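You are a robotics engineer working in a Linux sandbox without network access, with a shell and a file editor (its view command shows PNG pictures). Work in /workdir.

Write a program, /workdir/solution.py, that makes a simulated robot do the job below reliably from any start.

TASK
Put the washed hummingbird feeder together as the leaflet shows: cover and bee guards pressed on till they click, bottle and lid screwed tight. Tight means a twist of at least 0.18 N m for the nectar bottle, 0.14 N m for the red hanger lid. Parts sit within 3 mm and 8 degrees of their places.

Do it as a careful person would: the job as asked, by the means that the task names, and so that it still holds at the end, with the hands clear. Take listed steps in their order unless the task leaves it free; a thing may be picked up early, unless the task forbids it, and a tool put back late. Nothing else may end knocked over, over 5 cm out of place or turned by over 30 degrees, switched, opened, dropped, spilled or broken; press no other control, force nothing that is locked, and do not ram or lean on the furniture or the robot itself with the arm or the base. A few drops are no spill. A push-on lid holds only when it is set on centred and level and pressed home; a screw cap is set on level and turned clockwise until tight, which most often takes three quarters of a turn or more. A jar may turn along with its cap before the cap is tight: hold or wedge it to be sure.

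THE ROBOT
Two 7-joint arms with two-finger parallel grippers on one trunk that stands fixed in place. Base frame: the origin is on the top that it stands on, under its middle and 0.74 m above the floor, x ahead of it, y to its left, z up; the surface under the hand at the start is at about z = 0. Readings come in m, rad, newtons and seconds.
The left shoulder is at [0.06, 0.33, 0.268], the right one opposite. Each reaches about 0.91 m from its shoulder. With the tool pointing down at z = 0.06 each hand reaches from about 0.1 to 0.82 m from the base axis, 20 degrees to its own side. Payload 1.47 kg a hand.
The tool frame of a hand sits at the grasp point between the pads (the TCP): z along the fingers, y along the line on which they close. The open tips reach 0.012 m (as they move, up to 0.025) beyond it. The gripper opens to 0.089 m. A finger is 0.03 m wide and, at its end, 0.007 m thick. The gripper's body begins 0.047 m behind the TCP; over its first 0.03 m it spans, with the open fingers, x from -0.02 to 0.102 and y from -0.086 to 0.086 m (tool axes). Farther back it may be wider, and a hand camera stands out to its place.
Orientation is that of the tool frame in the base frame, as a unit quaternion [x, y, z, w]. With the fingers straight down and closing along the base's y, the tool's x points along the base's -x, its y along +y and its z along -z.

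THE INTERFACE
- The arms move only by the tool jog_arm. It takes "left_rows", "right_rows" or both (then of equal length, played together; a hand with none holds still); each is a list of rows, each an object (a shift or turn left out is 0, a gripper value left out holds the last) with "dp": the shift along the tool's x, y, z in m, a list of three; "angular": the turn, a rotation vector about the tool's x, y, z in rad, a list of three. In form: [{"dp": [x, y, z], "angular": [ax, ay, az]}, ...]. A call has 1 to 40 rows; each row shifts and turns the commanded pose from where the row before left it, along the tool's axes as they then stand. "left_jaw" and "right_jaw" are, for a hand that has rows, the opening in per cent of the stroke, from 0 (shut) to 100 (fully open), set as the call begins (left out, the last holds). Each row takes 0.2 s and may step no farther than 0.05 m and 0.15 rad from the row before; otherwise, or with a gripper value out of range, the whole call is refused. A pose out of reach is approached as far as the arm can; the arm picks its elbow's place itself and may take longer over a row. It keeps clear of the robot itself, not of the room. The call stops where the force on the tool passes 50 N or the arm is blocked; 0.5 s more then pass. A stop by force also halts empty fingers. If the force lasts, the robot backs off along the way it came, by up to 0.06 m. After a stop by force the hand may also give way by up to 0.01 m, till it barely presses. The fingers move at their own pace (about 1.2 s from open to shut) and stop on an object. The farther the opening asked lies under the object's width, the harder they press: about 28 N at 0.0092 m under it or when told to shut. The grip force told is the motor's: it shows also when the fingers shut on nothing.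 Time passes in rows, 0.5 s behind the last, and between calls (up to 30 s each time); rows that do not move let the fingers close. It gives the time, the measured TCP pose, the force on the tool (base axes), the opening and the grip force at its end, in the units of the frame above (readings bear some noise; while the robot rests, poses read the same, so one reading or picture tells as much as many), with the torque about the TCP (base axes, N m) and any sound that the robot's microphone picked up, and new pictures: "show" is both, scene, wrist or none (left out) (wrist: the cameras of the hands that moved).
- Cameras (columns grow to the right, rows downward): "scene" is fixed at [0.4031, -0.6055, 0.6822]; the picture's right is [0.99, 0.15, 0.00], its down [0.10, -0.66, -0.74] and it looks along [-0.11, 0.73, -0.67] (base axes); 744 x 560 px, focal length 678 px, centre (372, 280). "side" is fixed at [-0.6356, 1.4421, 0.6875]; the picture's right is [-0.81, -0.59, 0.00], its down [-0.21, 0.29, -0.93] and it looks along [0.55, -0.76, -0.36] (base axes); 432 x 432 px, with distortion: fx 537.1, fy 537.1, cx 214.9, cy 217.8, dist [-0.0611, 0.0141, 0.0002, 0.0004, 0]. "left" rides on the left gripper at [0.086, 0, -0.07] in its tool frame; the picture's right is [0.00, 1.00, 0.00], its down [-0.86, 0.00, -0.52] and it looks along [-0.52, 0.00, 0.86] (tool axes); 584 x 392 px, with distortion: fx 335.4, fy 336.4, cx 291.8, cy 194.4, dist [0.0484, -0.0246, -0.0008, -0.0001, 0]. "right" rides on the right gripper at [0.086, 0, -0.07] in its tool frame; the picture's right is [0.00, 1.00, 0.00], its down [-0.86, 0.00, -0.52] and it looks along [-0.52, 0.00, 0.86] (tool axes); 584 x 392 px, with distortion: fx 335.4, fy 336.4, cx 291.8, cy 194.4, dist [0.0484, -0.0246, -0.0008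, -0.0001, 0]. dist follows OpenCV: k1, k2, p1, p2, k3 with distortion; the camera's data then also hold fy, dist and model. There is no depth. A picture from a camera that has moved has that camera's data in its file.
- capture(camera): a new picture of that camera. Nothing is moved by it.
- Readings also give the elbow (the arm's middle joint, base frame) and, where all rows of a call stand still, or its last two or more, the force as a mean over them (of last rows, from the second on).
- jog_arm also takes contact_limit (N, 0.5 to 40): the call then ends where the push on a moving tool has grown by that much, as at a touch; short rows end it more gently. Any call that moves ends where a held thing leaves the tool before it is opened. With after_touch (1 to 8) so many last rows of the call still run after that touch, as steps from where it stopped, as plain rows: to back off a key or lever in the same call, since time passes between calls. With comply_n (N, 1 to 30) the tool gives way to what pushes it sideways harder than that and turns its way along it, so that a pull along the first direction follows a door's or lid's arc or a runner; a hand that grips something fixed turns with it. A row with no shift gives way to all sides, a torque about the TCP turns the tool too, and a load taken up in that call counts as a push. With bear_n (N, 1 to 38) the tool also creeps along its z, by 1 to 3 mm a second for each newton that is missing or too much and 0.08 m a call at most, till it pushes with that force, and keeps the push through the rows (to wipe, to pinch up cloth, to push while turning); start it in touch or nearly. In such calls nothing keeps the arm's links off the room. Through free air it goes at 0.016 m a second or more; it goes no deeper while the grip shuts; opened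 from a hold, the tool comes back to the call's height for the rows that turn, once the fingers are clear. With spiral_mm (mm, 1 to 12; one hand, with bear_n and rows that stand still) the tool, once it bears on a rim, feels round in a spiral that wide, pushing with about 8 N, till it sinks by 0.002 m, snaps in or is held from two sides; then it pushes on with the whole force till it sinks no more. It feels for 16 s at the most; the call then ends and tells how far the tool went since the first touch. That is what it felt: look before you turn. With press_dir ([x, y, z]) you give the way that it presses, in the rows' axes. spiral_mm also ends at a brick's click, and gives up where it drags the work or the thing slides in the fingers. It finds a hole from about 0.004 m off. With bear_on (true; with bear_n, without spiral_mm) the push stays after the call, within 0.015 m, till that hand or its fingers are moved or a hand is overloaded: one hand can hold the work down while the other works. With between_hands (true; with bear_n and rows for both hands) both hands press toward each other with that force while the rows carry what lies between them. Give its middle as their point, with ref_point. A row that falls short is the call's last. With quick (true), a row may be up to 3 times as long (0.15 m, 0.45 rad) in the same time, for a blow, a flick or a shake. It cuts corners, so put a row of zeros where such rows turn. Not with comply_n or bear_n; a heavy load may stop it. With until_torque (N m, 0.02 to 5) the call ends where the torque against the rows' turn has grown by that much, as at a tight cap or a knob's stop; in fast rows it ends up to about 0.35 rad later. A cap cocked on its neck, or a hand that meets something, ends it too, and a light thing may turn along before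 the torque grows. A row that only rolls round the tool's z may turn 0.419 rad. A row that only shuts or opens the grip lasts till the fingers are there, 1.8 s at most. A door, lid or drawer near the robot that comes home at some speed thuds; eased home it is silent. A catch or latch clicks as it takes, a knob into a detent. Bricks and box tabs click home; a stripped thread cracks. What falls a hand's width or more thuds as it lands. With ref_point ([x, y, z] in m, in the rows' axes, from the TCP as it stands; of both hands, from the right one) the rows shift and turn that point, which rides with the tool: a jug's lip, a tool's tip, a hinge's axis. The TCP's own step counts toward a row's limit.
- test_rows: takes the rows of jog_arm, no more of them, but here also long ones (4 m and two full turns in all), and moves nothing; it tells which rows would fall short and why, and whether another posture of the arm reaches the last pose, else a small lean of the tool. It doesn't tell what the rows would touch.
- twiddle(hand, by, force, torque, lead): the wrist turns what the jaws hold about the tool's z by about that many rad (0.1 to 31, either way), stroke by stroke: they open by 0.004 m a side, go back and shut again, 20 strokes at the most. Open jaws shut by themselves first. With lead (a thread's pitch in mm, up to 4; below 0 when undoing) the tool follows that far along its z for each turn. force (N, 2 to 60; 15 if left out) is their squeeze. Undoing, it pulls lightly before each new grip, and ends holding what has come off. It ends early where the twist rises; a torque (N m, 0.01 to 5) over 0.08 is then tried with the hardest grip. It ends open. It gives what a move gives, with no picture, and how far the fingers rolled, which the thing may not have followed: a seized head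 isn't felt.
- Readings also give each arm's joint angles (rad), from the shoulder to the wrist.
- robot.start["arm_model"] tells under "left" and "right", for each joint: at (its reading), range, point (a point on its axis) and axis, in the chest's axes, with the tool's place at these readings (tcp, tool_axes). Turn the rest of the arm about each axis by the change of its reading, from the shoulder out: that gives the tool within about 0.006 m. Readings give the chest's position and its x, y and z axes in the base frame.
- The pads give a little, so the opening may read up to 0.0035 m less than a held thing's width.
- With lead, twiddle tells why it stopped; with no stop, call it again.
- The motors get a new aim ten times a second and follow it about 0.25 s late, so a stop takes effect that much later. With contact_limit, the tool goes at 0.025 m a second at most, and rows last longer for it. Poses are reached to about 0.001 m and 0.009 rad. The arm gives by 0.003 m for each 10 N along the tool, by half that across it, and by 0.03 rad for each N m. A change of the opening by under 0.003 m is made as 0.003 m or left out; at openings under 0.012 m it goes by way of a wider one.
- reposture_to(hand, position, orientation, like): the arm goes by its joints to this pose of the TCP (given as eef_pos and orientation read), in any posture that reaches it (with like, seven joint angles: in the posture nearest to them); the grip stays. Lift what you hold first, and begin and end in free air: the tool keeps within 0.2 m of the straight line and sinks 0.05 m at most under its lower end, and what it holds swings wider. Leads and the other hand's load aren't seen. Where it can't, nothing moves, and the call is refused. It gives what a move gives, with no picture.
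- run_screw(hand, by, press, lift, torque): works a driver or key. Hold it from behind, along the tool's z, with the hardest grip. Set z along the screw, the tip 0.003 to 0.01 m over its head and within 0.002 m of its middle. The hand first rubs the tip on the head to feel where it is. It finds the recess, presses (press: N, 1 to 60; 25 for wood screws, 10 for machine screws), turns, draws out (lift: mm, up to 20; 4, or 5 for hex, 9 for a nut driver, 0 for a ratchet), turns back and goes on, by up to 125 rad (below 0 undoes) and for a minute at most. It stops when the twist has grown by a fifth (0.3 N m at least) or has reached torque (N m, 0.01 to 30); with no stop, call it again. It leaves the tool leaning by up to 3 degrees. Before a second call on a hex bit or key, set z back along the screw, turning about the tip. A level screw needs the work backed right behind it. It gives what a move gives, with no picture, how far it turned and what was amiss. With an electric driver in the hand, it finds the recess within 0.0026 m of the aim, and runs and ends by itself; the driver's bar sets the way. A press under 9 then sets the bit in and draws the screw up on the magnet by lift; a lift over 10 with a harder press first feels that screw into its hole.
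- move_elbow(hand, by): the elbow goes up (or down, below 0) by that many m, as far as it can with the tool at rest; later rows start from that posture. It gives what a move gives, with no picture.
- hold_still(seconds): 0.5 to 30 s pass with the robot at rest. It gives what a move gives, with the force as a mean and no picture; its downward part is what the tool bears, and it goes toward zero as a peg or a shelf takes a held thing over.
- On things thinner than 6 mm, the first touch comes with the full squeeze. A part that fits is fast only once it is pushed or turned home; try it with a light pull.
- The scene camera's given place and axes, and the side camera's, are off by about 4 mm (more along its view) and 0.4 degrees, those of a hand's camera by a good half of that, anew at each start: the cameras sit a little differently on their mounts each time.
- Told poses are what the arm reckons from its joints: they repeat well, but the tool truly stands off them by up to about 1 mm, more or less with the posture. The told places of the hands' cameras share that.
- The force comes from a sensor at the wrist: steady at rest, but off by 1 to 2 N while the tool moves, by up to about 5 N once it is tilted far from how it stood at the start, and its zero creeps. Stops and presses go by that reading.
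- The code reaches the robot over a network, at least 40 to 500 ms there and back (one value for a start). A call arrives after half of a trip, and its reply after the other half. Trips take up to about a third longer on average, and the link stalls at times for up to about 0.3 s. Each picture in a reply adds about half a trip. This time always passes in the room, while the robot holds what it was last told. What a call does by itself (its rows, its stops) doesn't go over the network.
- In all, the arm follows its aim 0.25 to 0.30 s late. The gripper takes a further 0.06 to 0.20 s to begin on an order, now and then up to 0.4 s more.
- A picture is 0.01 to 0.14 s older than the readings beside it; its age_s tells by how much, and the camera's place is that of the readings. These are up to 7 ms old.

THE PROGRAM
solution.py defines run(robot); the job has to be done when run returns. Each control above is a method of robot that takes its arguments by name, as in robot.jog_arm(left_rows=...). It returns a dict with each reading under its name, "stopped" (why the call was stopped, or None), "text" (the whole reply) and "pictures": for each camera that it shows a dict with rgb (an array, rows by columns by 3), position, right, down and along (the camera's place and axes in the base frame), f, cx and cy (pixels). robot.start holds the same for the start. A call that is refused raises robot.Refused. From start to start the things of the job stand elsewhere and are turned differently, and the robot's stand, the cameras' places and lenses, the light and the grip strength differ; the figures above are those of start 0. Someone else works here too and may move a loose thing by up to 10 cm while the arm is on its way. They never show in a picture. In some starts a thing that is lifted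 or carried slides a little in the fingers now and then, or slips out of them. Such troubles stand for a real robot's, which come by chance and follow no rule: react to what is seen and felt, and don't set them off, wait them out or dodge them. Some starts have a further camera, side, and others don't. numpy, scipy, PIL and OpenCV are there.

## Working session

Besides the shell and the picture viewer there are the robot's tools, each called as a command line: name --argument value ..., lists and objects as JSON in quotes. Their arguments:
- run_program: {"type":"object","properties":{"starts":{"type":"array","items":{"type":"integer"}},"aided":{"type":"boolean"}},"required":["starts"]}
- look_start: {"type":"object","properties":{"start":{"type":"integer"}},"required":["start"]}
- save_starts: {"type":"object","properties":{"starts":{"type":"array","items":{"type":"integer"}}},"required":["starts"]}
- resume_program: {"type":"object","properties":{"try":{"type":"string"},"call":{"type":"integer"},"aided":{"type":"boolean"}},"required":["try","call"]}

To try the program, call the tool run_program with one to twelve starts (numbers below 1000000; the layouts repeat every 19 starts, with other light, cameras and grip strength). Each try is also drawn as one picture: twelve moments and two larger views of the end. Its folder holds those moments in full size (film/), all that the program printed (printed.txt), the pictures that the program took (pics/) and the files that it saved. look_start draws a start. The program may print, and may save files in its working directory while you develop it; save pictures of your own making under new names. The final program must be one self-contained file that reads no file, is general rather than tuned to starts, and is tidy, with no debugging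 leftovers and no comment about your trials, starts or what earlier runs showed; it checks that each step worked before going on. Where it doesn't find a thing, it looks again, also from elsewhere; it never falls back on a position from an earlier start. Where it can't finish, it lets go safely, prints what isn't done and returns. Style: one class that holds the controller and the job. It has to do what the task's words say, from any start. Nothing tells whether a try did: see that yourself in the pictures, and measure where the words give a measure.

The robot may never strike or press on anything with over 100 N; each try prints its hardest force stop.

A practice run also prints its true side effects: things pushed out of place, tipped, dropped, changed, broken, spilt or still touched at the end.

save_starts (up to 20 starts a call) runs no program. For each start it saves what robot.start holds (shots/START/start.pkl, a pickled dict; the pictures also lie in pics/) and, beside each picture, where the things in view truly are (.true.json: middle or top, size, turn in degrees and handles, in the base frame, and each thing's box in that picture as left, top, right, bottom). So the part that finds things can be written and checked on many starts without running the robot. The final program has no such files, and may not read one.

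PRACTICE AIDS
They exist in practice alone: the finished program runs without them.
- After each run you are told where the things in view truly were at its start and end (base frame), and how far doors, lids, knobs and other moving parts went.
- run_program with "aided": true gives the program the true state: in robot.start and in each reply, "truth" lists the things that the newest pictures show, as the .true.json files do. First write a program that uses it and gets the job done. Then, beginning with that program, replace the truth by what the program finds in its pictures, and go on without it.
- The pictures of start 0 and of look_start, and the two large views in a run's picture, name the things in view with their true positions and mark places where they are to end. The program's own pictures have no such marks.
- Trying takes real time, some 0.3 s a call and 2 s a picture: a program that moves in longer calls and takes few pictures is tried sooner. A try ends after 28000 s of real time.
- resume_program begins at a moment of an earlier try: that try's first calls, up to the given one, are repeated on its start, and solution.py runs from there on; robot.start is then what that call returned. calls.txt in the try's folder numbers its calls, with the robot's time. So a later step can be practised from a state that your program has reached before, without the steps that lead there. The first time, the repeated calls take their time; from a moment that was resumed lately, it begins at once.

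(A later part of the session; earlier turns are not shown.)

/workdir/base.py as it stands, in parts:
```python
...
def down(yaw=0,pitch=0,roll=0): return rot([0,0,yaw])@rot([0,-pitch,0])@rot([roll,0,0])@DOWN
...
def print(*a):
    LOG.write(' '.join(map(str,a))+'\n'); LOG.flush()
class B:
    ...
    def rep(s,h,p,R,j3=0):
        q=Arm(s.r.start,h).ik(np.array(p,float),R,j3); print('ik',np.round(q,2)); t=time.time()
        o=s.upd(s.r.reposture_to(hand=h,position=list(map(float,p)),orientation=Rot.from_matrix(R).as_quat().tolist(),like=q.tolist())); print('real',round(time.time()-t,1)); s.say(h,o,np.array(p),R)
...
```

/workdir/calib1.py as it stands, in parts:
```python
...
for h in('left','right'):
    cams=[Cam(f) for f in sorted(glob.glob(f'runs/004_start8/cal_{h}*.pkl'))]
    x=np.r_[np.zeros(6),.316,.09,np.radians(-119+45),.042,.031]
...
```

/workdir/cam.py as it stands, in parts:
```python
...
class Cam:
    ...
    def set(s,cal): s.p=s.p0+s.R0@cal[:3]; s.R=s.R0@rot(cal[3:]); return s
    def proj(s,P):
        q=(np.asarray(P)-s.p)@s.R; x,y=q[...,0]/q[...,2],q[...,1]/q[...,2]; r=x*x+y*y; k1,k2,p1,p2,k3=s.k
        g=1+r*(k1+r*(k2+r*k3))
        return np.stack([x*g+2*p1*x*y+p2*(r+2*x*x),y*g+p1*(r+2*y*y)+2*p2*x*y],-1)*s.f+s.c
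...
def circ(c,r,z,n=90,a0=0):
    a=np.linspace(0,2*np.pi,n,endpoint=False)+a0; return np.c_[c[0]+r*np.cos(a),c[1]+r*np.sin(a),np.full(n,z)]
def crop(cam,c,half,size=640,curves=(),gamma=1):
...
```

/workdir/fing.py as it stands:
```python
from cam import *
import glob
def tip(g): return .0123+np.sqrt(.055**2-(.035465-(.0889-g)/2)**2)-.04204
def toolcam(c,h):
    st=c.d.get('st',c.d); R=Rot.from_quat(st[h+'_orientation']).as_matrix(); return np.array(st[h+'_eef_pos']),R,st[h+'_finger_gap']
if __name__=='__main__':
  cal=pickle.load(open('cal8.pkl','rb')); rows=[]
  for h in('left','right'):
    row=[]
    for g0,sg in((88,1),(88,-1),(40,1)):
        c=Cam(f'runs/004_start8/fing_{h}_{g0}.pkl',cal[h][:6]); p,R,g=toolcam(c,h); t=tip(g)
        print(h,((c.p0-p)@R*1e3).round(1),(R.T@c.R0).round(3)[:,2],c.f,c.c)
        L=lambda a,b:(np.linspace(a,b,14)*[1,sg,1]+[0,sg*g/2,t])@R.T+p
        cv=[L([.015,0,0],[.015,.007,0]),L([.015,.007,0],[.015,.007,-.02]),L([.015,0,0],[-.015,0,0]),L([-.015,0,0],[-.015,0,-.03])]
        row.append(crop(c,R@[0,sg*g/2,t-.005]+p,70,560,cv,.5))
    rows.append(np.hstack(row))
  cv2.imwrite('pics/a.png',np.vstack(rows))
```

View /workdir/pics/a.png

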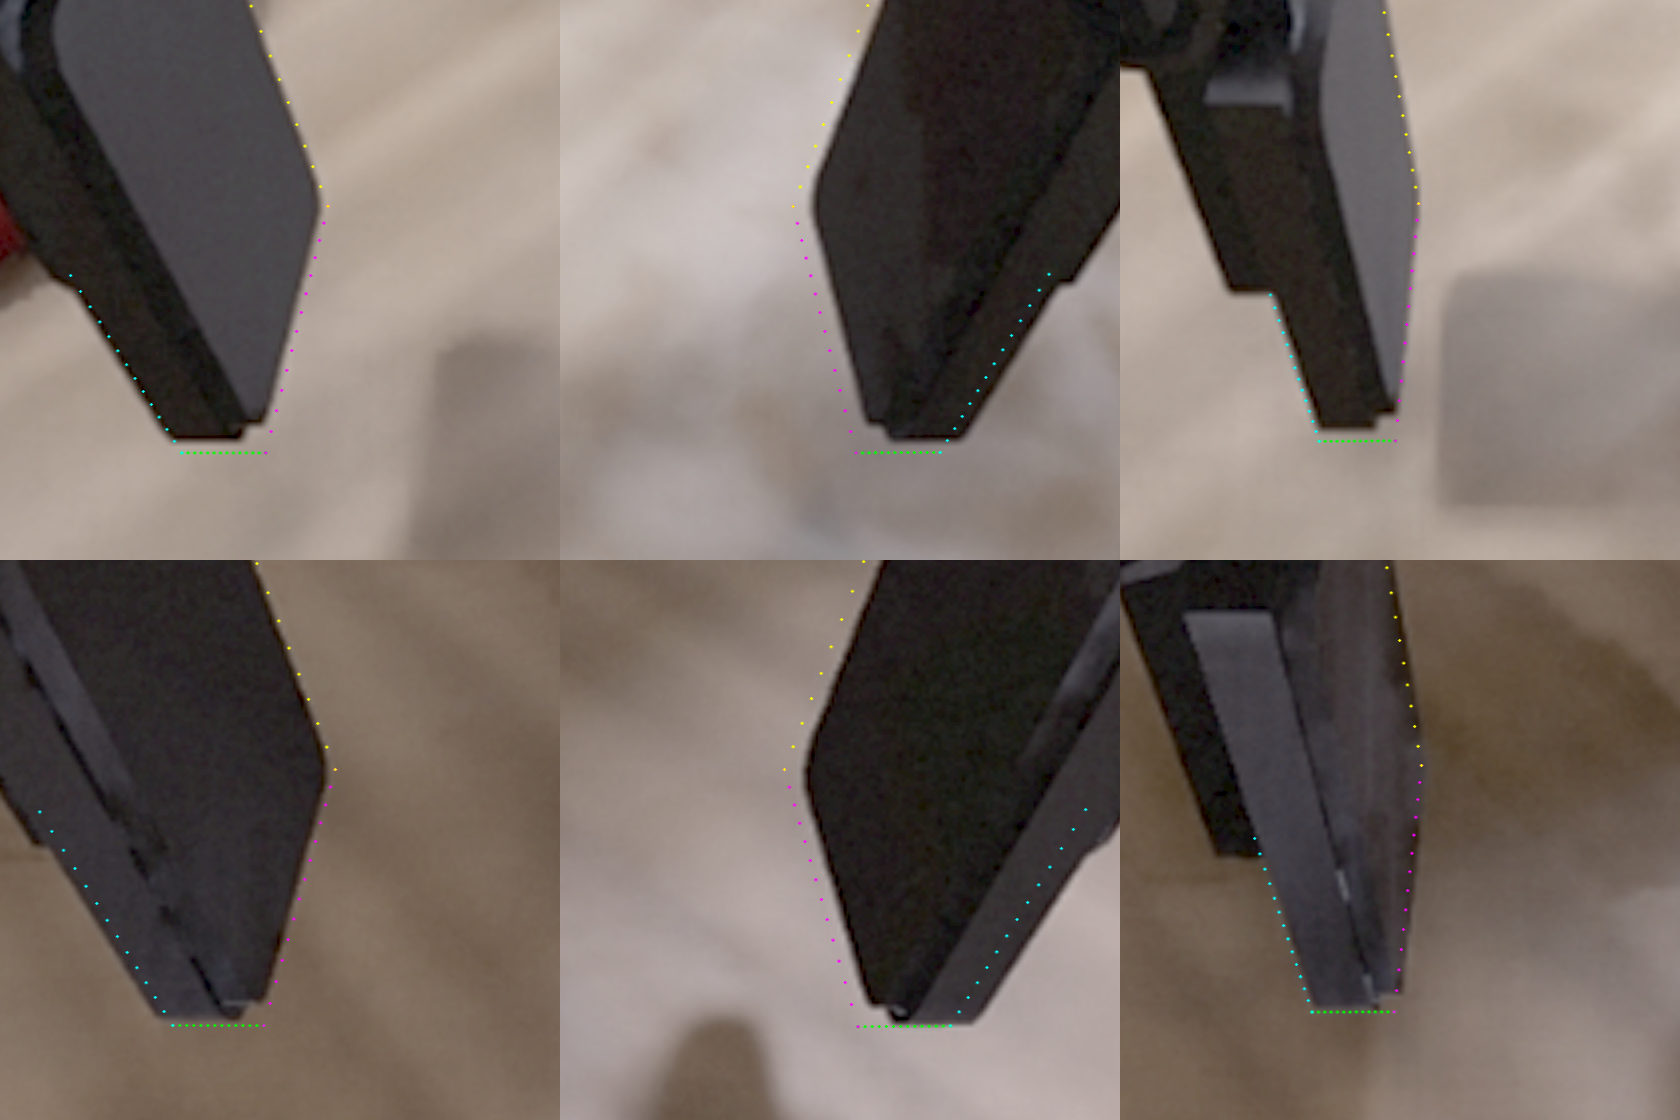

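```bash
cd /workdir; python3 - <<'E'
from cam import *
A=[]
for s in range(19):
    d=pickle.load(open(f'shots/{s}/start.pkl','rb'))
    for h in('left','right'):
        c=Cam(d['pictures'][h]); R=Rot.from_quat(d[h+'_orientation']).as_matrix(); p=np.array(d[h+'_eef_pos'])
        A.append(np.r_[(c.p0-p)@R*1e3,(R.T@c.R0)[:,2],(R.T@c.R0)[:,0],c.f,c.c,c.k[:2],c.rgb.shape[:2],d[h+'_finger_gap']])
A=np.array(A); np.set_printoptions(suppress=True,precision=4,linewidth=150); print(A.mean(0)); print(A.std(0))
print([ (pickle.load(open(f'shots/{s}/start.pkl','rb'))['pictures']['scene']['position'].round(2).tolist()) for s in range(19)])
print(set((pickle.load(open(f'shots/{s}/start.pkl','rb'))['pictures']['scene']['f']) for s in range(19)))
E
```

```text
[ 85.712   -0.0042 -70.286   -0.5171  -0.0002   0.8559  -0.0002   1.       0.0002 335.4    336.4    291.8    194.4      0.0484  -0.0246 392.
 584.       0.0888]
[0.5606 0.5036 0.1889 0.0008 0.001  0.0005 0.0011 0.     0.001  0.     0.     0.     0.     0.     0.     0.     0.     0.0001]
[[0.4, -0.61, 0.68], [0.06, -0.09, 1.03], [0.44, 0.29, 1.14], [-0.18, -0.25, 0.79], [0.67, -0.2, 1.05], [0.16, -0.26, 1.03], [1.09, -0.38, 0.77], [0.08, -1.04, 0.38], [0.11, -0.02, 1.04], [0.57, -0.26, 1.01], [0.67, 0.12, 1.0], [-0.05, 0.05, 0.98], [-0.0, 0.03, 1.06], [1.06, -0.32, 0.84], [0.43, -0.28, 1.11], [1.54, 0.35, 0.85], [0.13, 0.27, 1.1], [0.65, -0.6, 0.75], [0.13, 0.15, 1.1]]
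{769.3, 645.4, 524.4, 655.1, 657.5, 530.3, 542.4, 542.6, 677.5, 564.9, 704.5, 584.6, 728.5, 729.8, 613.0, 743.0, 620.4, 753.7, 503.0}
```

```bash
cd /workdir; cat > e4.py <<'E'
def run(robot):
    b=B(robot); D=np.radians; h='left'
    def show(tag,o):
        s=f"{tag} t{o.get('time')} {o.get(h+'_eef_pos')} {o.get(h+'_orientation')}"
        if o['pictures']:
            c=o['pictures'][h]; s+=f" cam {c['position']} {c['along']} age {c['age_s']}"
            if h+'_eef_pos' in o:
                R=Rot.from_quat(o[h+'_orientation']).as_matrix(); s+=f" rel {((c['position']-o[h+'_eef_pos'])@R*1e3).round(2)}"
        print(s)
    b.rep(h,[.35,.2,.2],down(D(160)))
    o=robot.capture(camera=h); print(list(o.keys())); show('cap',o)
    for k,(dp,an) in enumerate((([.04,0,0],[0,0,0]),([0,.04,0],[0,0,.1]),([0,0,.04],[0,0,0]),([0,0,.04],[0,0,0]))):
        show('jog',robot.jog_arm(left_rows=[dict(dp=dp,angular=an)],show='wrist'))
        show('cap',robot.capture(camera=h)); show('hold',robot.hold_still(seconds=.5)); show('cap',robot.capture(camera=h)); show('hold',robot.hold_still(seconds=2));show('cap',robot.capture(camera=h))
    for dp in ([.0003,0,0],[.0003,0,0],[.0003,0,0],[-.0003,0,0],[-.0003,0,0],[0,.0005,0],[0,.0005,0],[0,-.0005,0],[0,0,0],[0,0,0],[0,0,.01],[0,0,.01],[0,0,.01]):
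        show(f'jog{dp}',robot.jog_arm(left_rows=[dict(dp=dp),dict(dp=[0,0,0]),dict(dp=[0,0,0])])); show('   hold',robot.hold_still(seconds=1))
E
cat base.py kin.py e4.py > solution.py
```

```text
(no output)
```

run_program --starts '[8]'

```text
start 8: the program ran to its end; ended at 68 s after 52 calls; force stops 0; side effects: none; picture: runs/005_start8/film.png
truly, at the start (base frame, m): nectar basin middle [0.36, 0.25, 0.015], turned -90.0 degrees; green perch ring middle [0.199, 0.485, 0.006], turned -100.0 degrees; white feeder flower middle [0.416, 0.361, 0.006], turned 168.0 degrees; white feeder flower middle [0.449, 0.552, 0.006], turned 27.0 degrees; white feeder flower middle [0.252, 0.289, 0.006], turned -174.0 degrees; white feeder flower middle [0.402, 0.473, 0.006], turned -70.0 degrees; black seal ring middle [0.297, -0.094, 0.003], turned 36.0 degrees; red basin cover middle [0.316, 0.09, 0.016], turned -119.0 degrees; yellow bee guard middle [0.473, 0.303, 0.007], turned -84.0 degrees; yellow bee guard middle [0.522, 0.034, 0.007], turned 37.0 degrees; yellow bee guard middle [0.131, 0.091, 0.007], turned 93.0 degrees; yellow bee guard middle [0.496, 0.249, 0.007], turned 145.0 degrees; nectar bottle middle [0.404, -0.112, 0.028], turned 168.0 degrees; red hanger lid middle [0.144, -0.022, 0.018], turned -30.0 degrees; leaflet middle [0.692, 0.203, 0.133], turned -92.0 degrees
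truly, at the end (base frame, m): nectar basin middle [0.36, 0.25, 0.015], turned -90.0 degrees; green perch ring middle [0.199, 0.485, 0.006], turned -100.0 degrees; white feeder flower middle [0.416, 0.361, 0.006], turned 168.0 degrees; white feeder flower middle [0.449, 0.552, 0.006], turned 27.0 degrees; white feeder flower middle [0.252, 0.289, 0.006], turned -174.0 degrees; white feeder flower middle [0.402, 0.473, 0.006], turned -70.0 degrees; black seal ring middle [0.297, -0.094, 0.003], turned 36.0 degrees; red basin cover middle [0.316, 0.09, 0.016], turned -119.0 degrees; yellow bee guard middle [0.473, 0.303, 0.007], turned -84.0 degrees; yellow bee guard middle [0.522, 0.034, 0.007], turned 37.0 degrees; yellow bee guard middle [0.131, 0.091, 0.007], turned 93.0 degrees; yellow bee guard middle [0.496, 0.249, 0.007], turned 145.0 degrees; nectar bottle middle [0.404, -0.112, 0.028], turned 168.0 degrees; red hanger lid middle [0.144, -0.022, 0.018], turned -30.0 degrees; leaflet middle [0.692, 0.203, 0.133], turned -92.0 degrees
```

```bash
cd /workdir; cut -c1-250 runs/005_start8/log.txt
```

```text
ik [ 0.42 -0.5   0.    2.59 -0.    1.05  0.07]
real 1.1
t4 l [0.3493 0.2001 0.1996] err [-0.7  0.1 -0.4] [ 0.1 -0.   0.1] F[0.3, 0.0, 0.2] T[0.0, 0.05, 0.01] gap 0.0888 g0.1   q[ 0.42 -0.5   0.    2.59  0.    1.05  0.07]
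['stopped', 'text', 'taken', 'pictures']
cap tNone None None cam [0.4302 0.1708 0.2698] [-0.4854  0.1785 -0.8559] age 0.038
jog t5.2 [0.3874, 0.1861, 0.1996] [0.985, -0.172, -0.001, -0.001] cam [0.4684 0.157  0.2697] [-0.4874  0.1784 -0.8547] age 0.035 rel [ 85.91  -0.19 -70.3 ]
cap tNone None None cam [0.468  0.1571 0.27  ] [-0.4854  0.1783 -0.8559] age 0.049
hold t6.9 [0.3869, 0.1861, 0.1995] [0.985, -0.173, 0.0, -0.001]
cap tNone None None cam [0.4679 0.1571 0.2701] [-0.4851  0.1782 -0.8561] age 0.023
hold t9.9 [0.3869, 0.1861, 0.1995] [0.985, -0.173, 0.0, -0.001]
cap tNone None None cam [0.4679 0.1571 0.2701] [-0.4851  0.1782 -0.8561] age 0.024
jog t11.1 [0.374, 0.1481, 0.1995] [0.975, -0.222, 0.0, -0.001] cam [0.4514 0.1115 0.2698] [-0.4654  0.2252 -0.856 ] age 0.044 rel [ 85.58  -0.65 -70.34]
cap tNone None None cam [0.4515 0.1119 0.2697] [-0.4662  0.2239 -0.8559] age 0.031
hold t12.7 [0.3739, 0.1489, 0.1995] [0.975, -0.221, 0.0, 0.0]
cap tNone None None cam [0.4517 0.112  0.2698] [-0.4665  0.2233 -0.8558] age 0.032
hold t15.8 [0.3739, 0.1489, 0.1995] [0.975, -0.221, 0.0, 0.0]
cap tNone None None cam [0.4517 0.112  0.2698] [-0.4665  0.2233 -0.8558] age 0.04
jog t17.2 [0.3737, 0.1487, 0.1597] [0.975, -0.221, -0.001, 0.0] cam [0.4515 0.1122 0.2298] [-0.4684  0.224  -0.8546] age 0.05 rel [ 85.8   -0.58 -70.27]
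cap tNone None None cam [0.4514 0.1118 0.2303] [-0.4668  0.2236 -0.8556] age 0.04
hold t18.8 [0.3737, 0.1486, 0.16] [0.975, -0.221, 0.0, 0.0]
cap tNone None None cam [0.4514 0.1119 0.2304] [-0.4667  0.2233 -0.8557] age 0.034
hold t21.8 [0.3737, 0.1486, 0.16] [0.975, -0.221, 0.0, 0.0]
cap tNone None None cam [0.4514 0.1119 0.2304] [-0.4667  0.2233 -0.8557] age 0.022
jog t23.0 [0.3738, 0.1488, 0.1195] [0.975, -0.221, -0.001, 0.0] cam [0.4517 0.112  0.1898] [-0.4682  0.2236 -0.8549] age 0.049 rel [ 86.02  -0.35 -70.47]
cap tNone None None cam [0.4515 0.1119 0.19  ] [-0.4669  0.2233 -0.8557] age 0.049
hold t24.6 [0.3736, 0.1488, 0.1195] [0.975, -0.221, 0.0, 0.0]
cap tNone None None cam [0.4511 0.1119 0.19  ] [-0.4667  0.2234 -0.8557] age 0.04
hold t27.6 [0.3736, 0.1488, 0.1195] [0.975, -0.221, 0.0, 0.0]
cap tNone None None cam [0.4511 0.1119 0.19  ] [-0.4667  0.2234 -0.8557] age 0.031
jog[0.0003, 0, 0] t29.2 [0.3736, 0.1488, 0.1195] [0.975, -0.221, 0.0, 0.0]
   hold t30.9 [0.3736, 0.1488, 0.1195] [0.975, -0.221, 0.0, 0.0]
jog[0.0003, 0, 0] t32.3 [0.3745, 0.1481, 0.1195] [0.975, -0.221, 0.0, 0.0]
   hold t34.0 [0.3744, 0.1481, 0.1195] [0.975, -0.221, 0.0, 0.0]
jog[0.0003, 0, 0] t35.3 [0.3744, 0.1481, 0.1195] [0.975, -0.221, 0.0, 0.0]
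   hold t37.0 [0.3744, 0.1481, 0.1195] [0.975, -0.221, 0.0, 0.0]
jog[-0.0003, 0, 0] t38.4 [0.3745, 0.1481, 0.1195] [0.975, -0.221, 0.0, 0.0]
   hold t40.1 [0.3745, 0.1481, 0.1195] [0.975, -0.221, 0.0, 0.0]
jog[-0.0003, 0, 0] t41.5 [0.3744, 0.1481, 0.1195] [0.975, -0.221, 0.0, 0.0]
   hold t43.1 [0.3744, 0.1481, 0.1195] [0.975, -0.221, 0.0, 0.0]
jog[0, 0.0005, 0] t44.5 [0.3745, 0.1481, 0.1195] [0.975, -0.221, 0.0, 0.0]
   hold t46.3 [0.3744, 0.1481, 0.1195] [0.975, -0.221, 0.0, 0.0]
jog[0, 0.0005, 0] t47.6 [0.3744, 0.1481, 0.1195] [0.975, -0.221, 0.0, 0.0]
   hold t49.3 [0.3744, 0.1481, 0.1195] [0.975, -0.221, 0.0, 0.0]
jog[0, -0.0005, 0] t50.7 [0.3744, 0.1481, 0.1195] [0.975, -0.221, 0.0, 0.0]
   hold t52.4 [0.3744, 0.1481, 0.1195] [0.975, -0.221, 0.0, 0.0]
jog[0, 0, 0] t53.7 [0.3744, 0.1481, 0.1195] [0.975, -0.221, 0.0, 0.0]
   hold t55.4 [0.3744, 0.1481, 0.1195] [0.975, -0.221, 0.0, 0.0]
jog[0, 0, 0] t56.8 [0.3744, 0.1481, 0.1195] [0.975, -0.221, 0.0, 0.0]
   hold t58.5 [0.3744, 0.1481, 0.1195] [0.975, -0.221, 0.0, 0.0]
jog[0, 0, 0.01] t59.8 [0.3742, 0.1481, 0.1098] [0.975, -0.221, 0.0, 0.0]
   hold t61.5 [0.3742, 0.1481, 0.1099] [0.975, -0.221, 0.0, 0.0]
jog[0, 0, 0.01] t62.8 [0.3739, 0.1484, 0.0998] [0.975, -0.221, 0.0, 0.0]
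   hold t64.6 [0.374, 0.1483, 0.1] [0.975, -0.221, 0.0, 0.0]
jog[0, 0, 0.01] t66.0 [0.3737, 0.1484, 0.0905] [0.975, -0.221, 0.0, 0.0]
   hold t67.7 [0.3737, 0.1484, 0.0906] [0.975, -0.221, 0.0, 0.0]
```

```bash
cd /workdir
cat > geo.py <<'E'
from cam import *
from fing import tip
MR=np.array([[0,1,0],[-.8559,0,-.5171],[-.5171,0,.8559]]).T; MR/=np.linalg.norm(MR,axis=0); MP=np.array([.0860,0,-.0704])
def tool(c): R=c.R0@MR.T; return c.p0-R@MP,R
def edges(ch,uv,n,reach,sign=0):
    s=np.arange(-reach-1.5,reach+1.6,.5); t=n[:,::-1]*[1,-1]
    ch=ch if ch.ndim==3 else ch[...,None]
    pr=0
    for k in(-1,0,1):
        q=uv[:,None]+s[:,None]*n[:,None]+k*.7*t[:,None]
        pr=pr+np.stack([map_coordinates(ch[...,i],[q[...,1],q[...,0]],order=1,mode='nearest') for i in range(ch.shape[2])],-1)/3
    d=(pr[:,3:]+pr[:,2:-1]-pr[:,1:-2]-pr[:,:-3])/2; s=s[1:-2]+.25
    g=np.linalg.norm(d,axis=2) if not sign else np.maximum(sign*d[...,0],0)
    i=np.argmax((g*np.exp(-.5*(s/reach)**2))[:,1:-1],1)+1; r=np.arange(len(uv))
    a,b,c=g[r,i-1],g[r,i],g[r,i+1]
    return s[i]+.5*np.clip(.5*(a-c)/np.minimum(a-2*b+c,-1e-6),-1,1),b
FL=[([.015,.0025,0],[.015,.0065,0],[0,0,1],5),([.015,.007,-.002],[.015,.007,-.015],[0,1,0],10),([.012,0,0],[-.009,0,0],[0,-1,0],12),([-.015,0,-.006],[-.015,0,-.028],[0,-1,0],10)]
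def fingerpts(off,g=.0888):
    P=[];N=[]
    for sg in(1,-1):
        for (a,b,n,k),o in zip(FL,off):
            P.append((np.linspace(a,b,k)+np.multiply(n,o)+[0,g/2,tip(g)])*[1,sg,1]); N.append(np.tile(np.subtract(b,a)*[1,sg,1],(k,1)))
    return np.vstack(P),np.vstack(N)
def fobs(c,off,reach):
    p,R=tool(c); P,T=fingerpts(off); W=P@R.T+p; uv=c.proj(W); t=c.proj(W+.01*T@R.T)-uv; n=t[:,::-1]*[1,-1]; n/=np.linalg.norm(n,axis=1)[:,None]
    mid=c.proj((np.c_[0*P[:,0],np.sign(P[:,1])*.048,0*P[:,0]+.003])@R.T+p); n*=np.sign(((uv-mid)*n).sum(1))[:,None]
    d,w=edges(np.sqrt(c.rgb.astype(np.float32).mean(2))*16,uv,n,reach,1); return uv+d[:,None]*n,n,w
def fcal(c,off,x=None):
    p,R=tool(c); W=fingerpts(off)[0]@R.T+p; x=np.zeros(6)
    for reach in(22,10,4,2):
        q,n,w=fobs(c.set(x),off,reach)
        r=least_squares(lambda x:np.r_[((c.set(x).proj(W)-q)*n).sum(1)*np.clip(w/20,0,1),x[3:]/.004*.6],x,loss='cauchy',f_scale=reach/6,x_scale=.001); x=r.x
    return x,np.median(abs(r.fun[:-3]))
if __name__=='__main__':
    import glob
    cal=pickle.load(open('cal8.pkl','rb')); np.set_printoptions(suppress=True,precision=2,linewidth=150)
    for h in('left','right'):
        cs=[Cam(f,cal[h][:6]) for f in sorted(glob.glob(f'runs/004_start8/cal_{h}*.pkl'))]; x=np.zeros(7)
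        for reach in(6,3,2):
            ob=[fobs(c,x[:4],reach) for c in cs]
            def f(x): return np.concatenate([((c.proj((fingerpts(x[:4])[0]+[0,x[4],0])@tool(c)[1].T+tool(c)[0])-q)*n).sum(1) for c,(q,n,w) in zip(cs,ob)])
            r=least_squares(f,x,loss='cauchy',f_scale=.5,x_scale=.001); x=r.x
        print(h,x*1e3,np.median(abs(r.fun)))
E
python3 geo.py
```

```text
left [-1.46  0.95 -1.14 -0.66 -0.13  0.    0.  ] 0.1774970370373167
right [-0.83  0.99 -0.76 -0.52 -0.1   0.    0.  ] 0.16947045923688964
```

```bash
cd /workdir; cat >> geo.py <<'E'
OFF=np.array([-1.15,.97,-.95,-.6])*1e-3
def calof(files):
    X=np.array([np.r_[fcal(Cam(f),OFF)] for f in files]); return np.median(X[:,:6],0),X
def hull(c,pieces):
    """outline samples of convex pieces -> function giving 3D points, uv normals"""
    out=[]; H=[]
    for P in pieces:
        uv=c.proj(P); i=cv2.convexHull(uv.astype(np.float32),returnPoints=False)[:,0]; H.append((uv,i))
    for k,(uv,i) in enumerate(H):
        j=np.roll(i,-1); mid=uv[i].mean(0)
        for a,b in zip(i,j):
            e=uv[b]-uv[a]; L=np.linalg.norm(e)
            if L<.3: continue
            n=e[::-1]*[1,-1]/L; n*=np.sign(n@(uv[a]-mid)); m=max(1,int(L/3))
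            for t in (np.arange(m)+.5)/m:
                q=uv[a]+t*e
                if all(cv2.pointPolygonTest(u2[i2].astype(np.float32),tuple(map(float,q)),True)<-1.5 for k2,(u2,i2) in enumerate(H) if k2!=k): out.append((k,a,b,t,*n))
    o=np.array(out); st=np.cumsum([0]+[len(P) for P in pieces]); A=st[o[:,0].astype(int)]+o[:,1].astype(int); Bi=st[o[:,0].astype(int)]+o[:,2].astype(int); t=o[:,3:4]
    def f(pieces):
        uv=c.proj(np.vstack(pieces)); return uv[A]*(1-t)+uv[Bi]*t
    return f,o[:,4:]
def mfit(cams,model,x0,reaches=(8,4,2,2),prior=1e-3,chan=lambda c:c.rgb.astype(np.float32)):
    """model(x)-> list of groups; each group a list of convex pieces (mm)"""
    x=np.array(x0,float); x0=x.copy()
    for reach in reaches:
        ob=[]
        for c in cams:
            for gi,G in enumerate(model(x)):
                G=[g*1e-3 for g in G]; f,n=hull(c,G); uv=f(G); d,w=edges(chan(c),uv,n,reach); w=np.clip(w/10,0,1)*((uv>3)&(uv<[580,388])).all(1); ob.append((gi,f,uv+d[:,None]*n,n,w))
        def res(x):
            M=model(x); return np.concatenate([((f([g*1e-3 for g in M[gi]])-q)*n).sum(1)*w for gi,f,q,n,w in ob]+[(x-x0)*.15])
        r=least_squares(res,x,loss='cauchy',f_scale=max(.4,reach/6)); x=r.x
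    return x,np.median(abs(r.fun))
def rev(c,prof,n=64): return np.vstack([circ(c,r,z,n) for r,z in prof])
E
sed -i 's/^def calof(files):/def calof(files):/; s/X=np.array(\[np.r_\[fcal(Cam(f),OFF)\] for f in files\])/X=np.array([np.r_[fcal(Cam(f),OFF)] for f in files])/' geo.py
cat > meas.py <<'E'
from geo import *
import glob
np.set_printoptions(suppress=True,precision=2,linewidth=170)
d='runs/003_start3/'
hand={'cover':'right','lid':'right','bottle':'right','seal':'right','basin':'left','flower':'left','guard':'left','perch':'left'}
cal={}
for h in('left','right'):
    cal[h],X=calof([f for k in hand if hand[k]==h for f in glob.glob(d+k+'_*.pkl')]); print(h,cal[h]*1e3,X.std(0)*1e3)
C=lambda k:[Cam(d+f'{k}_{v}.pkl',cal[hand[k]]) for v in('top','mid','low')]
rows=[]
def do(k,model,x0,half,z=.01,**kw):
    cs=C(k); x,e=mfit(cs,model,x0,**kw); print(k,x,e)
    rows.append(np.hstack([crop(c,[x[0]*1e-3,x[1]*1e-3,z],half*c.f[0]/np.linalg.norm([x[0]*1e-3,x[1]*1e-3,0]-c.p),500,[P[::2]*1e-3 for G in model(x) for P in G],.7) for c in cs]))
do('cover',lambda x:[[rev(x,[(x[2],0),(x[2],x[3])])],[rev(x,[(x[4],x[5])])],[rev(x,[(x[6],x[5])])]],[350,149,60.5,12,20,31,17],.07)
do('lid',lambda x:[[rev(x,[(x[2],0),(x[2],x[3]),(6,x[4])])]],[358,-137,29.5,15,22],.045)
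do('seal',lambda x:[[rev(x,[(x[2],0),(x[2],x[3])])],[rev(x,[(x[4],x[3])])]],[181,-21,15.5,6,10],.025,0)
do('basin',lambda x:[[rev(x,[(x[2],0),(x[2],x[3])])],[rev(x,[(x[4],x[5])])],[rev(x,[(x[6],x[5])])]],[431,287,62,3,55,30,52],.075)
do('perch',lambda x:[[rev(x,[(x[2]+x[4]*np.cos(a),x[3]+x[4]*np.sin(a)) for a in(-.8,0,.8,1.57)])],[rev(x,[(x[5],x[6])])],[rev(x,[(x[7],x[6])])]],[270,513,82.5,3,3,60.5,14,56.5],.1)
cv2.imwrite('pics/a.png',np.vstack(rows[:3]));cv2.imwrite('pics/b.png',np.vstack(rows[3:])); rows=[]
do('guard',lambda x:[[rev(x,[(x[2],0),(x[2],x[3]),(x[4],x[5])])]],[418,428,7.5,10,4,14],.015,.007)
def fl(x): return [[rev(x[:2]+x[3]*np.array([np.cos(a),np.sin(a)]),[(x[4],x[5]),(x[4],x[6])],32) for a in np.radians(x[2]+72*np.arange(5))]]
for a in (0,18,36,54): print(a,mfit(C('flower')[:2],fl,[519,517,127+a,8,8.3,9,11]))
pickle.dump(cal,open('cal3.pkl','wb'))
E
python3 meas.py
```

```text
left [-0.45  2.78  4.65  0.21  0.93  2.89] [ 0.11  0.06  0.07  0.61  0.86  0.55 33.09]
right [ 2.04 -0.8  -0.26 -0.37 -1.24 -0.47] [ 0.12  0.04  0.04  0.38  0.95  0.34 21.77]
cover [350.43 147.03  60.11  11.71  17.31  28.11  17.31] 0.1829915384363352
lid [ 357.5  -138.28   28.93   13.74   22.  ] 0.656882839690522
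seal [181.11 -22.31  15.55   6.07  10.45] 0.2487486911296789
basin [430.47 287.32  61.59   3.69  55.91  29.9   52.81] 0.32830533115169125
perch [269.95 512.28  86.53   0.32  -2.67  60.51  13.4   56.69] 0.25642080491280195
guard [417.65 427.13   7.6    8.72   6.19  12.41] 0.27154566100080707
0 (array([517.82, 516.4 , 108.86,   7.88,   9.33,  10.77,  10.44]), np.float64(0.15375613396305024))Traceback (most recent call last):
  File "/workdir/meas.py", line 22, in <module>
    for a in (0,18,36,54): print(a,mfit(C('flower')[:2],fl,[519,517,127+a,8,8.3,9,11]))
                                   ~~~~^^^^^^^^^^^^^^^^^^^^^^^^^^^^^^^^^^^^^^^^^^^^^^^
  File "/workdir/geo.py", line 72, in mfit
    G=[g*1e-3 for g in G]; f,n=hull(c,G); uv=f(G); d,w=edges(chan(c),uv,n,reach); w=np.clip(w/10,0,1)*((uv>3)&(uv<[580,388])).all(1); ob.append((gi,f,uv+d[:,None]*n,n,w))
                               ~~~~^^^^^
  File "/workdir/geo.py", line 61, in hull
    o=np.array(out); st=np.cumsum([0]+[len(P) for P in pieces]); A=st[o[:,0].astype(int)]+o[:,1].astype(int); Bi=st[o[:,0].astype(int)]+o[:,2].astype(int); t=o[:,3:4]
                                                                      ~^^^^^
IndexError: too many indices for array: array is 1-dimensional, but 2 were indexed
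```

```bash
cd /workdir; cat > meas2.py <<'E'
from geo import *
cal=pickle.load(open('cal3.pkl','rb')); d='runs/003_start3/'
hand={'cover':'right','lid':'right','bottle':'right','seal':'right','basin':'left','flower':'left','guard':'left','perch':'left'}
def rect(c,o,u,v,ur,vr,S,step=5,gamma=.7):
    U,V=np.meshgrid(np.arange(ur[0],ur[1],1/S),np.arange(vr[1],vr[0],-1/S))
    q=c.proj((np.array(o)+U[...,None]*u+V[...,None]*v)*1e-3).astype(np.float32)
    im=cv2.remap(c.rgb[...,::-1],q[...,0],q[...,1],cv2.INTER_CUBIC); im=(255*(im/255.)**gamma).astype(np.uint8); g=im.copy()
    for a in range(int(np.ceil(ur[0]/step))*step,ur[1],step):
        x=int((a-ur[0])*S); cv2.line(g,(x,0),(x,9999),(255,255,0) if a%10==0 else (255,255,255)); 
        if a%10==0: cv2.putText(im,str(a),(x+1,10),0,.4,(0,255,0))
    for a in range(int(np.ceil(vr[0]/step))*step,vr[1],step):
        y=int((vr[1]-a)*S); cv2.line(g,(0,y),(9999,y),(255,255,0) if a%10==0 else (255,255,255))
        if a%10==0: cv2.putText(im,str(a),(1,y-1),0,.4,(0,255,0))
    return cv2.addWeighted(im,.7,g,.3,0)
def side(k,o,ur,vr,S,v='low'):
    c=Cam(d+f'{k}_{v}.pkl',cal[hand[k]]); w=np.array(o)*1e-3-c.p; u=np.array([w[1],-w[0],0]); return rect(c,o,u/np.linalg.norm(u),np.array([0,0,1.]),ur,vr,S)
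def top(k,o,h,S,v='top'): return rect(Cam(d+f'{k}_{v}.pkl',cal[hand[k]]),o,np.array([1.,0,0]),np.array([0,1.,0]),(-h,h),(-h,h),S)
def stack(rows):
    R=[]
    for r in rows:
        H=max(i.shape[0] for i in r); R.append(np.hstack([np.pad(i,((0,H-i.shape[0]),(0,4),(0,0))) for i in r]))
    W=max(i.shape[1] for i in R); return np.vstack([np.pad(i,((0,4),(0,W-i.shape[1]),(0,0))) for i in R])
if __name__=='__main__':
  a=np.radians(-108); ax=np.array([np.cos(a),np.sin(a),0]); cb=Cam(d+'bottle_low.pkl',cal['right']); w=np.array([.522,.018,.028])-cb.p; v=np.cross(ax,w); v/=np.linalg.norm(v)*np.sign(v[2])
  cv2.imwrite('pics/a.png',stack([[side('cover',[350.4,147,0],(-65,65),(-20,45),7),side('lid',[357.5,-138.3,0],(-35,35),(-15,45),7),side('guard',[417.6,427.1,0],(-12,12),(-5,20),16)],
   [top('cover',[350.4,147,31],25,10),top('flower',[517.8,516.4,11],20,12),rect(cb,[522,17,28],ax,v,(-66,66),(-35,35),6.5)],
   [side('basin',[430.5,287.3,0],(-68,68),(-20,48),6),side('perch',[270,512.3,0],(0,95),(-15,30),7),side('flower',[517.8,516.4,0],(-20,20),(-5,20),10)]]))
E
python3 meas2.py
```

```text
Traceback (most recent call last):
  File "/workdir/meas2.py", line 2, in <module>
    cal=pickle.load(open('cal3.pkl','rb')); d='runs/003_start3/'
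                    ~~~~^^^^^^^^^^^^^^^^^
FileNotFoundError: [Errno 2] No such file or directory: 'cal3.pkl'
```

View /workdir/pics/a.png

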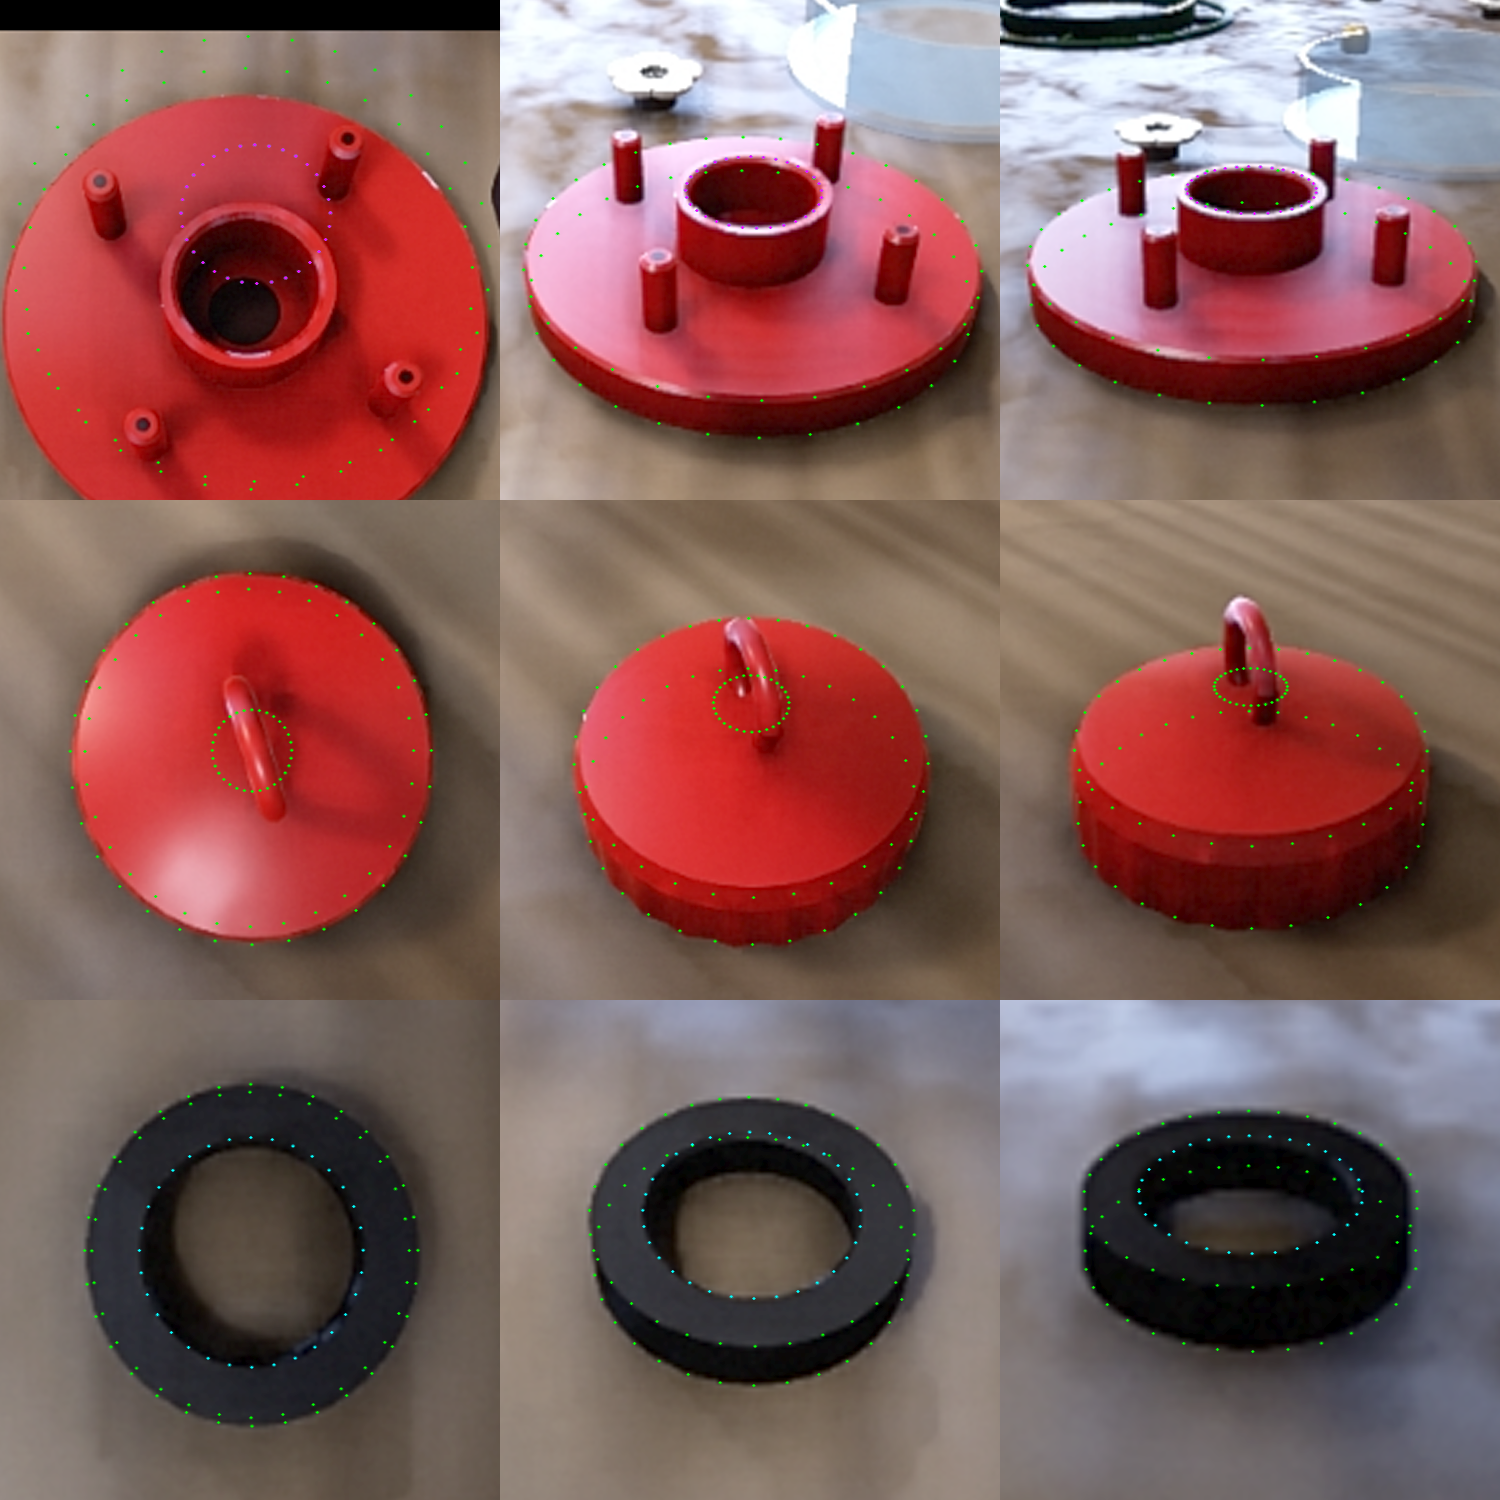

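```bash
cd /workdir; sed -i '/^for a in (0,18/d' meas.py; python3 meas.py >/dev/null; sed -i "s/top('cover',\[350.4,147,31\],25,10)/rect(Cam('runs\/004_start8\/cal_left_01.pkl',pickle.load(open('cal8.pkl','rb'))['left'][:6]),[316.37,90.26,28],np.array([1.,0,0]),np.array([0,1.,0]),(-25,25),(-25,25),10)/" meas2.py; python3 meas2.py
```

```text
(no output)
```

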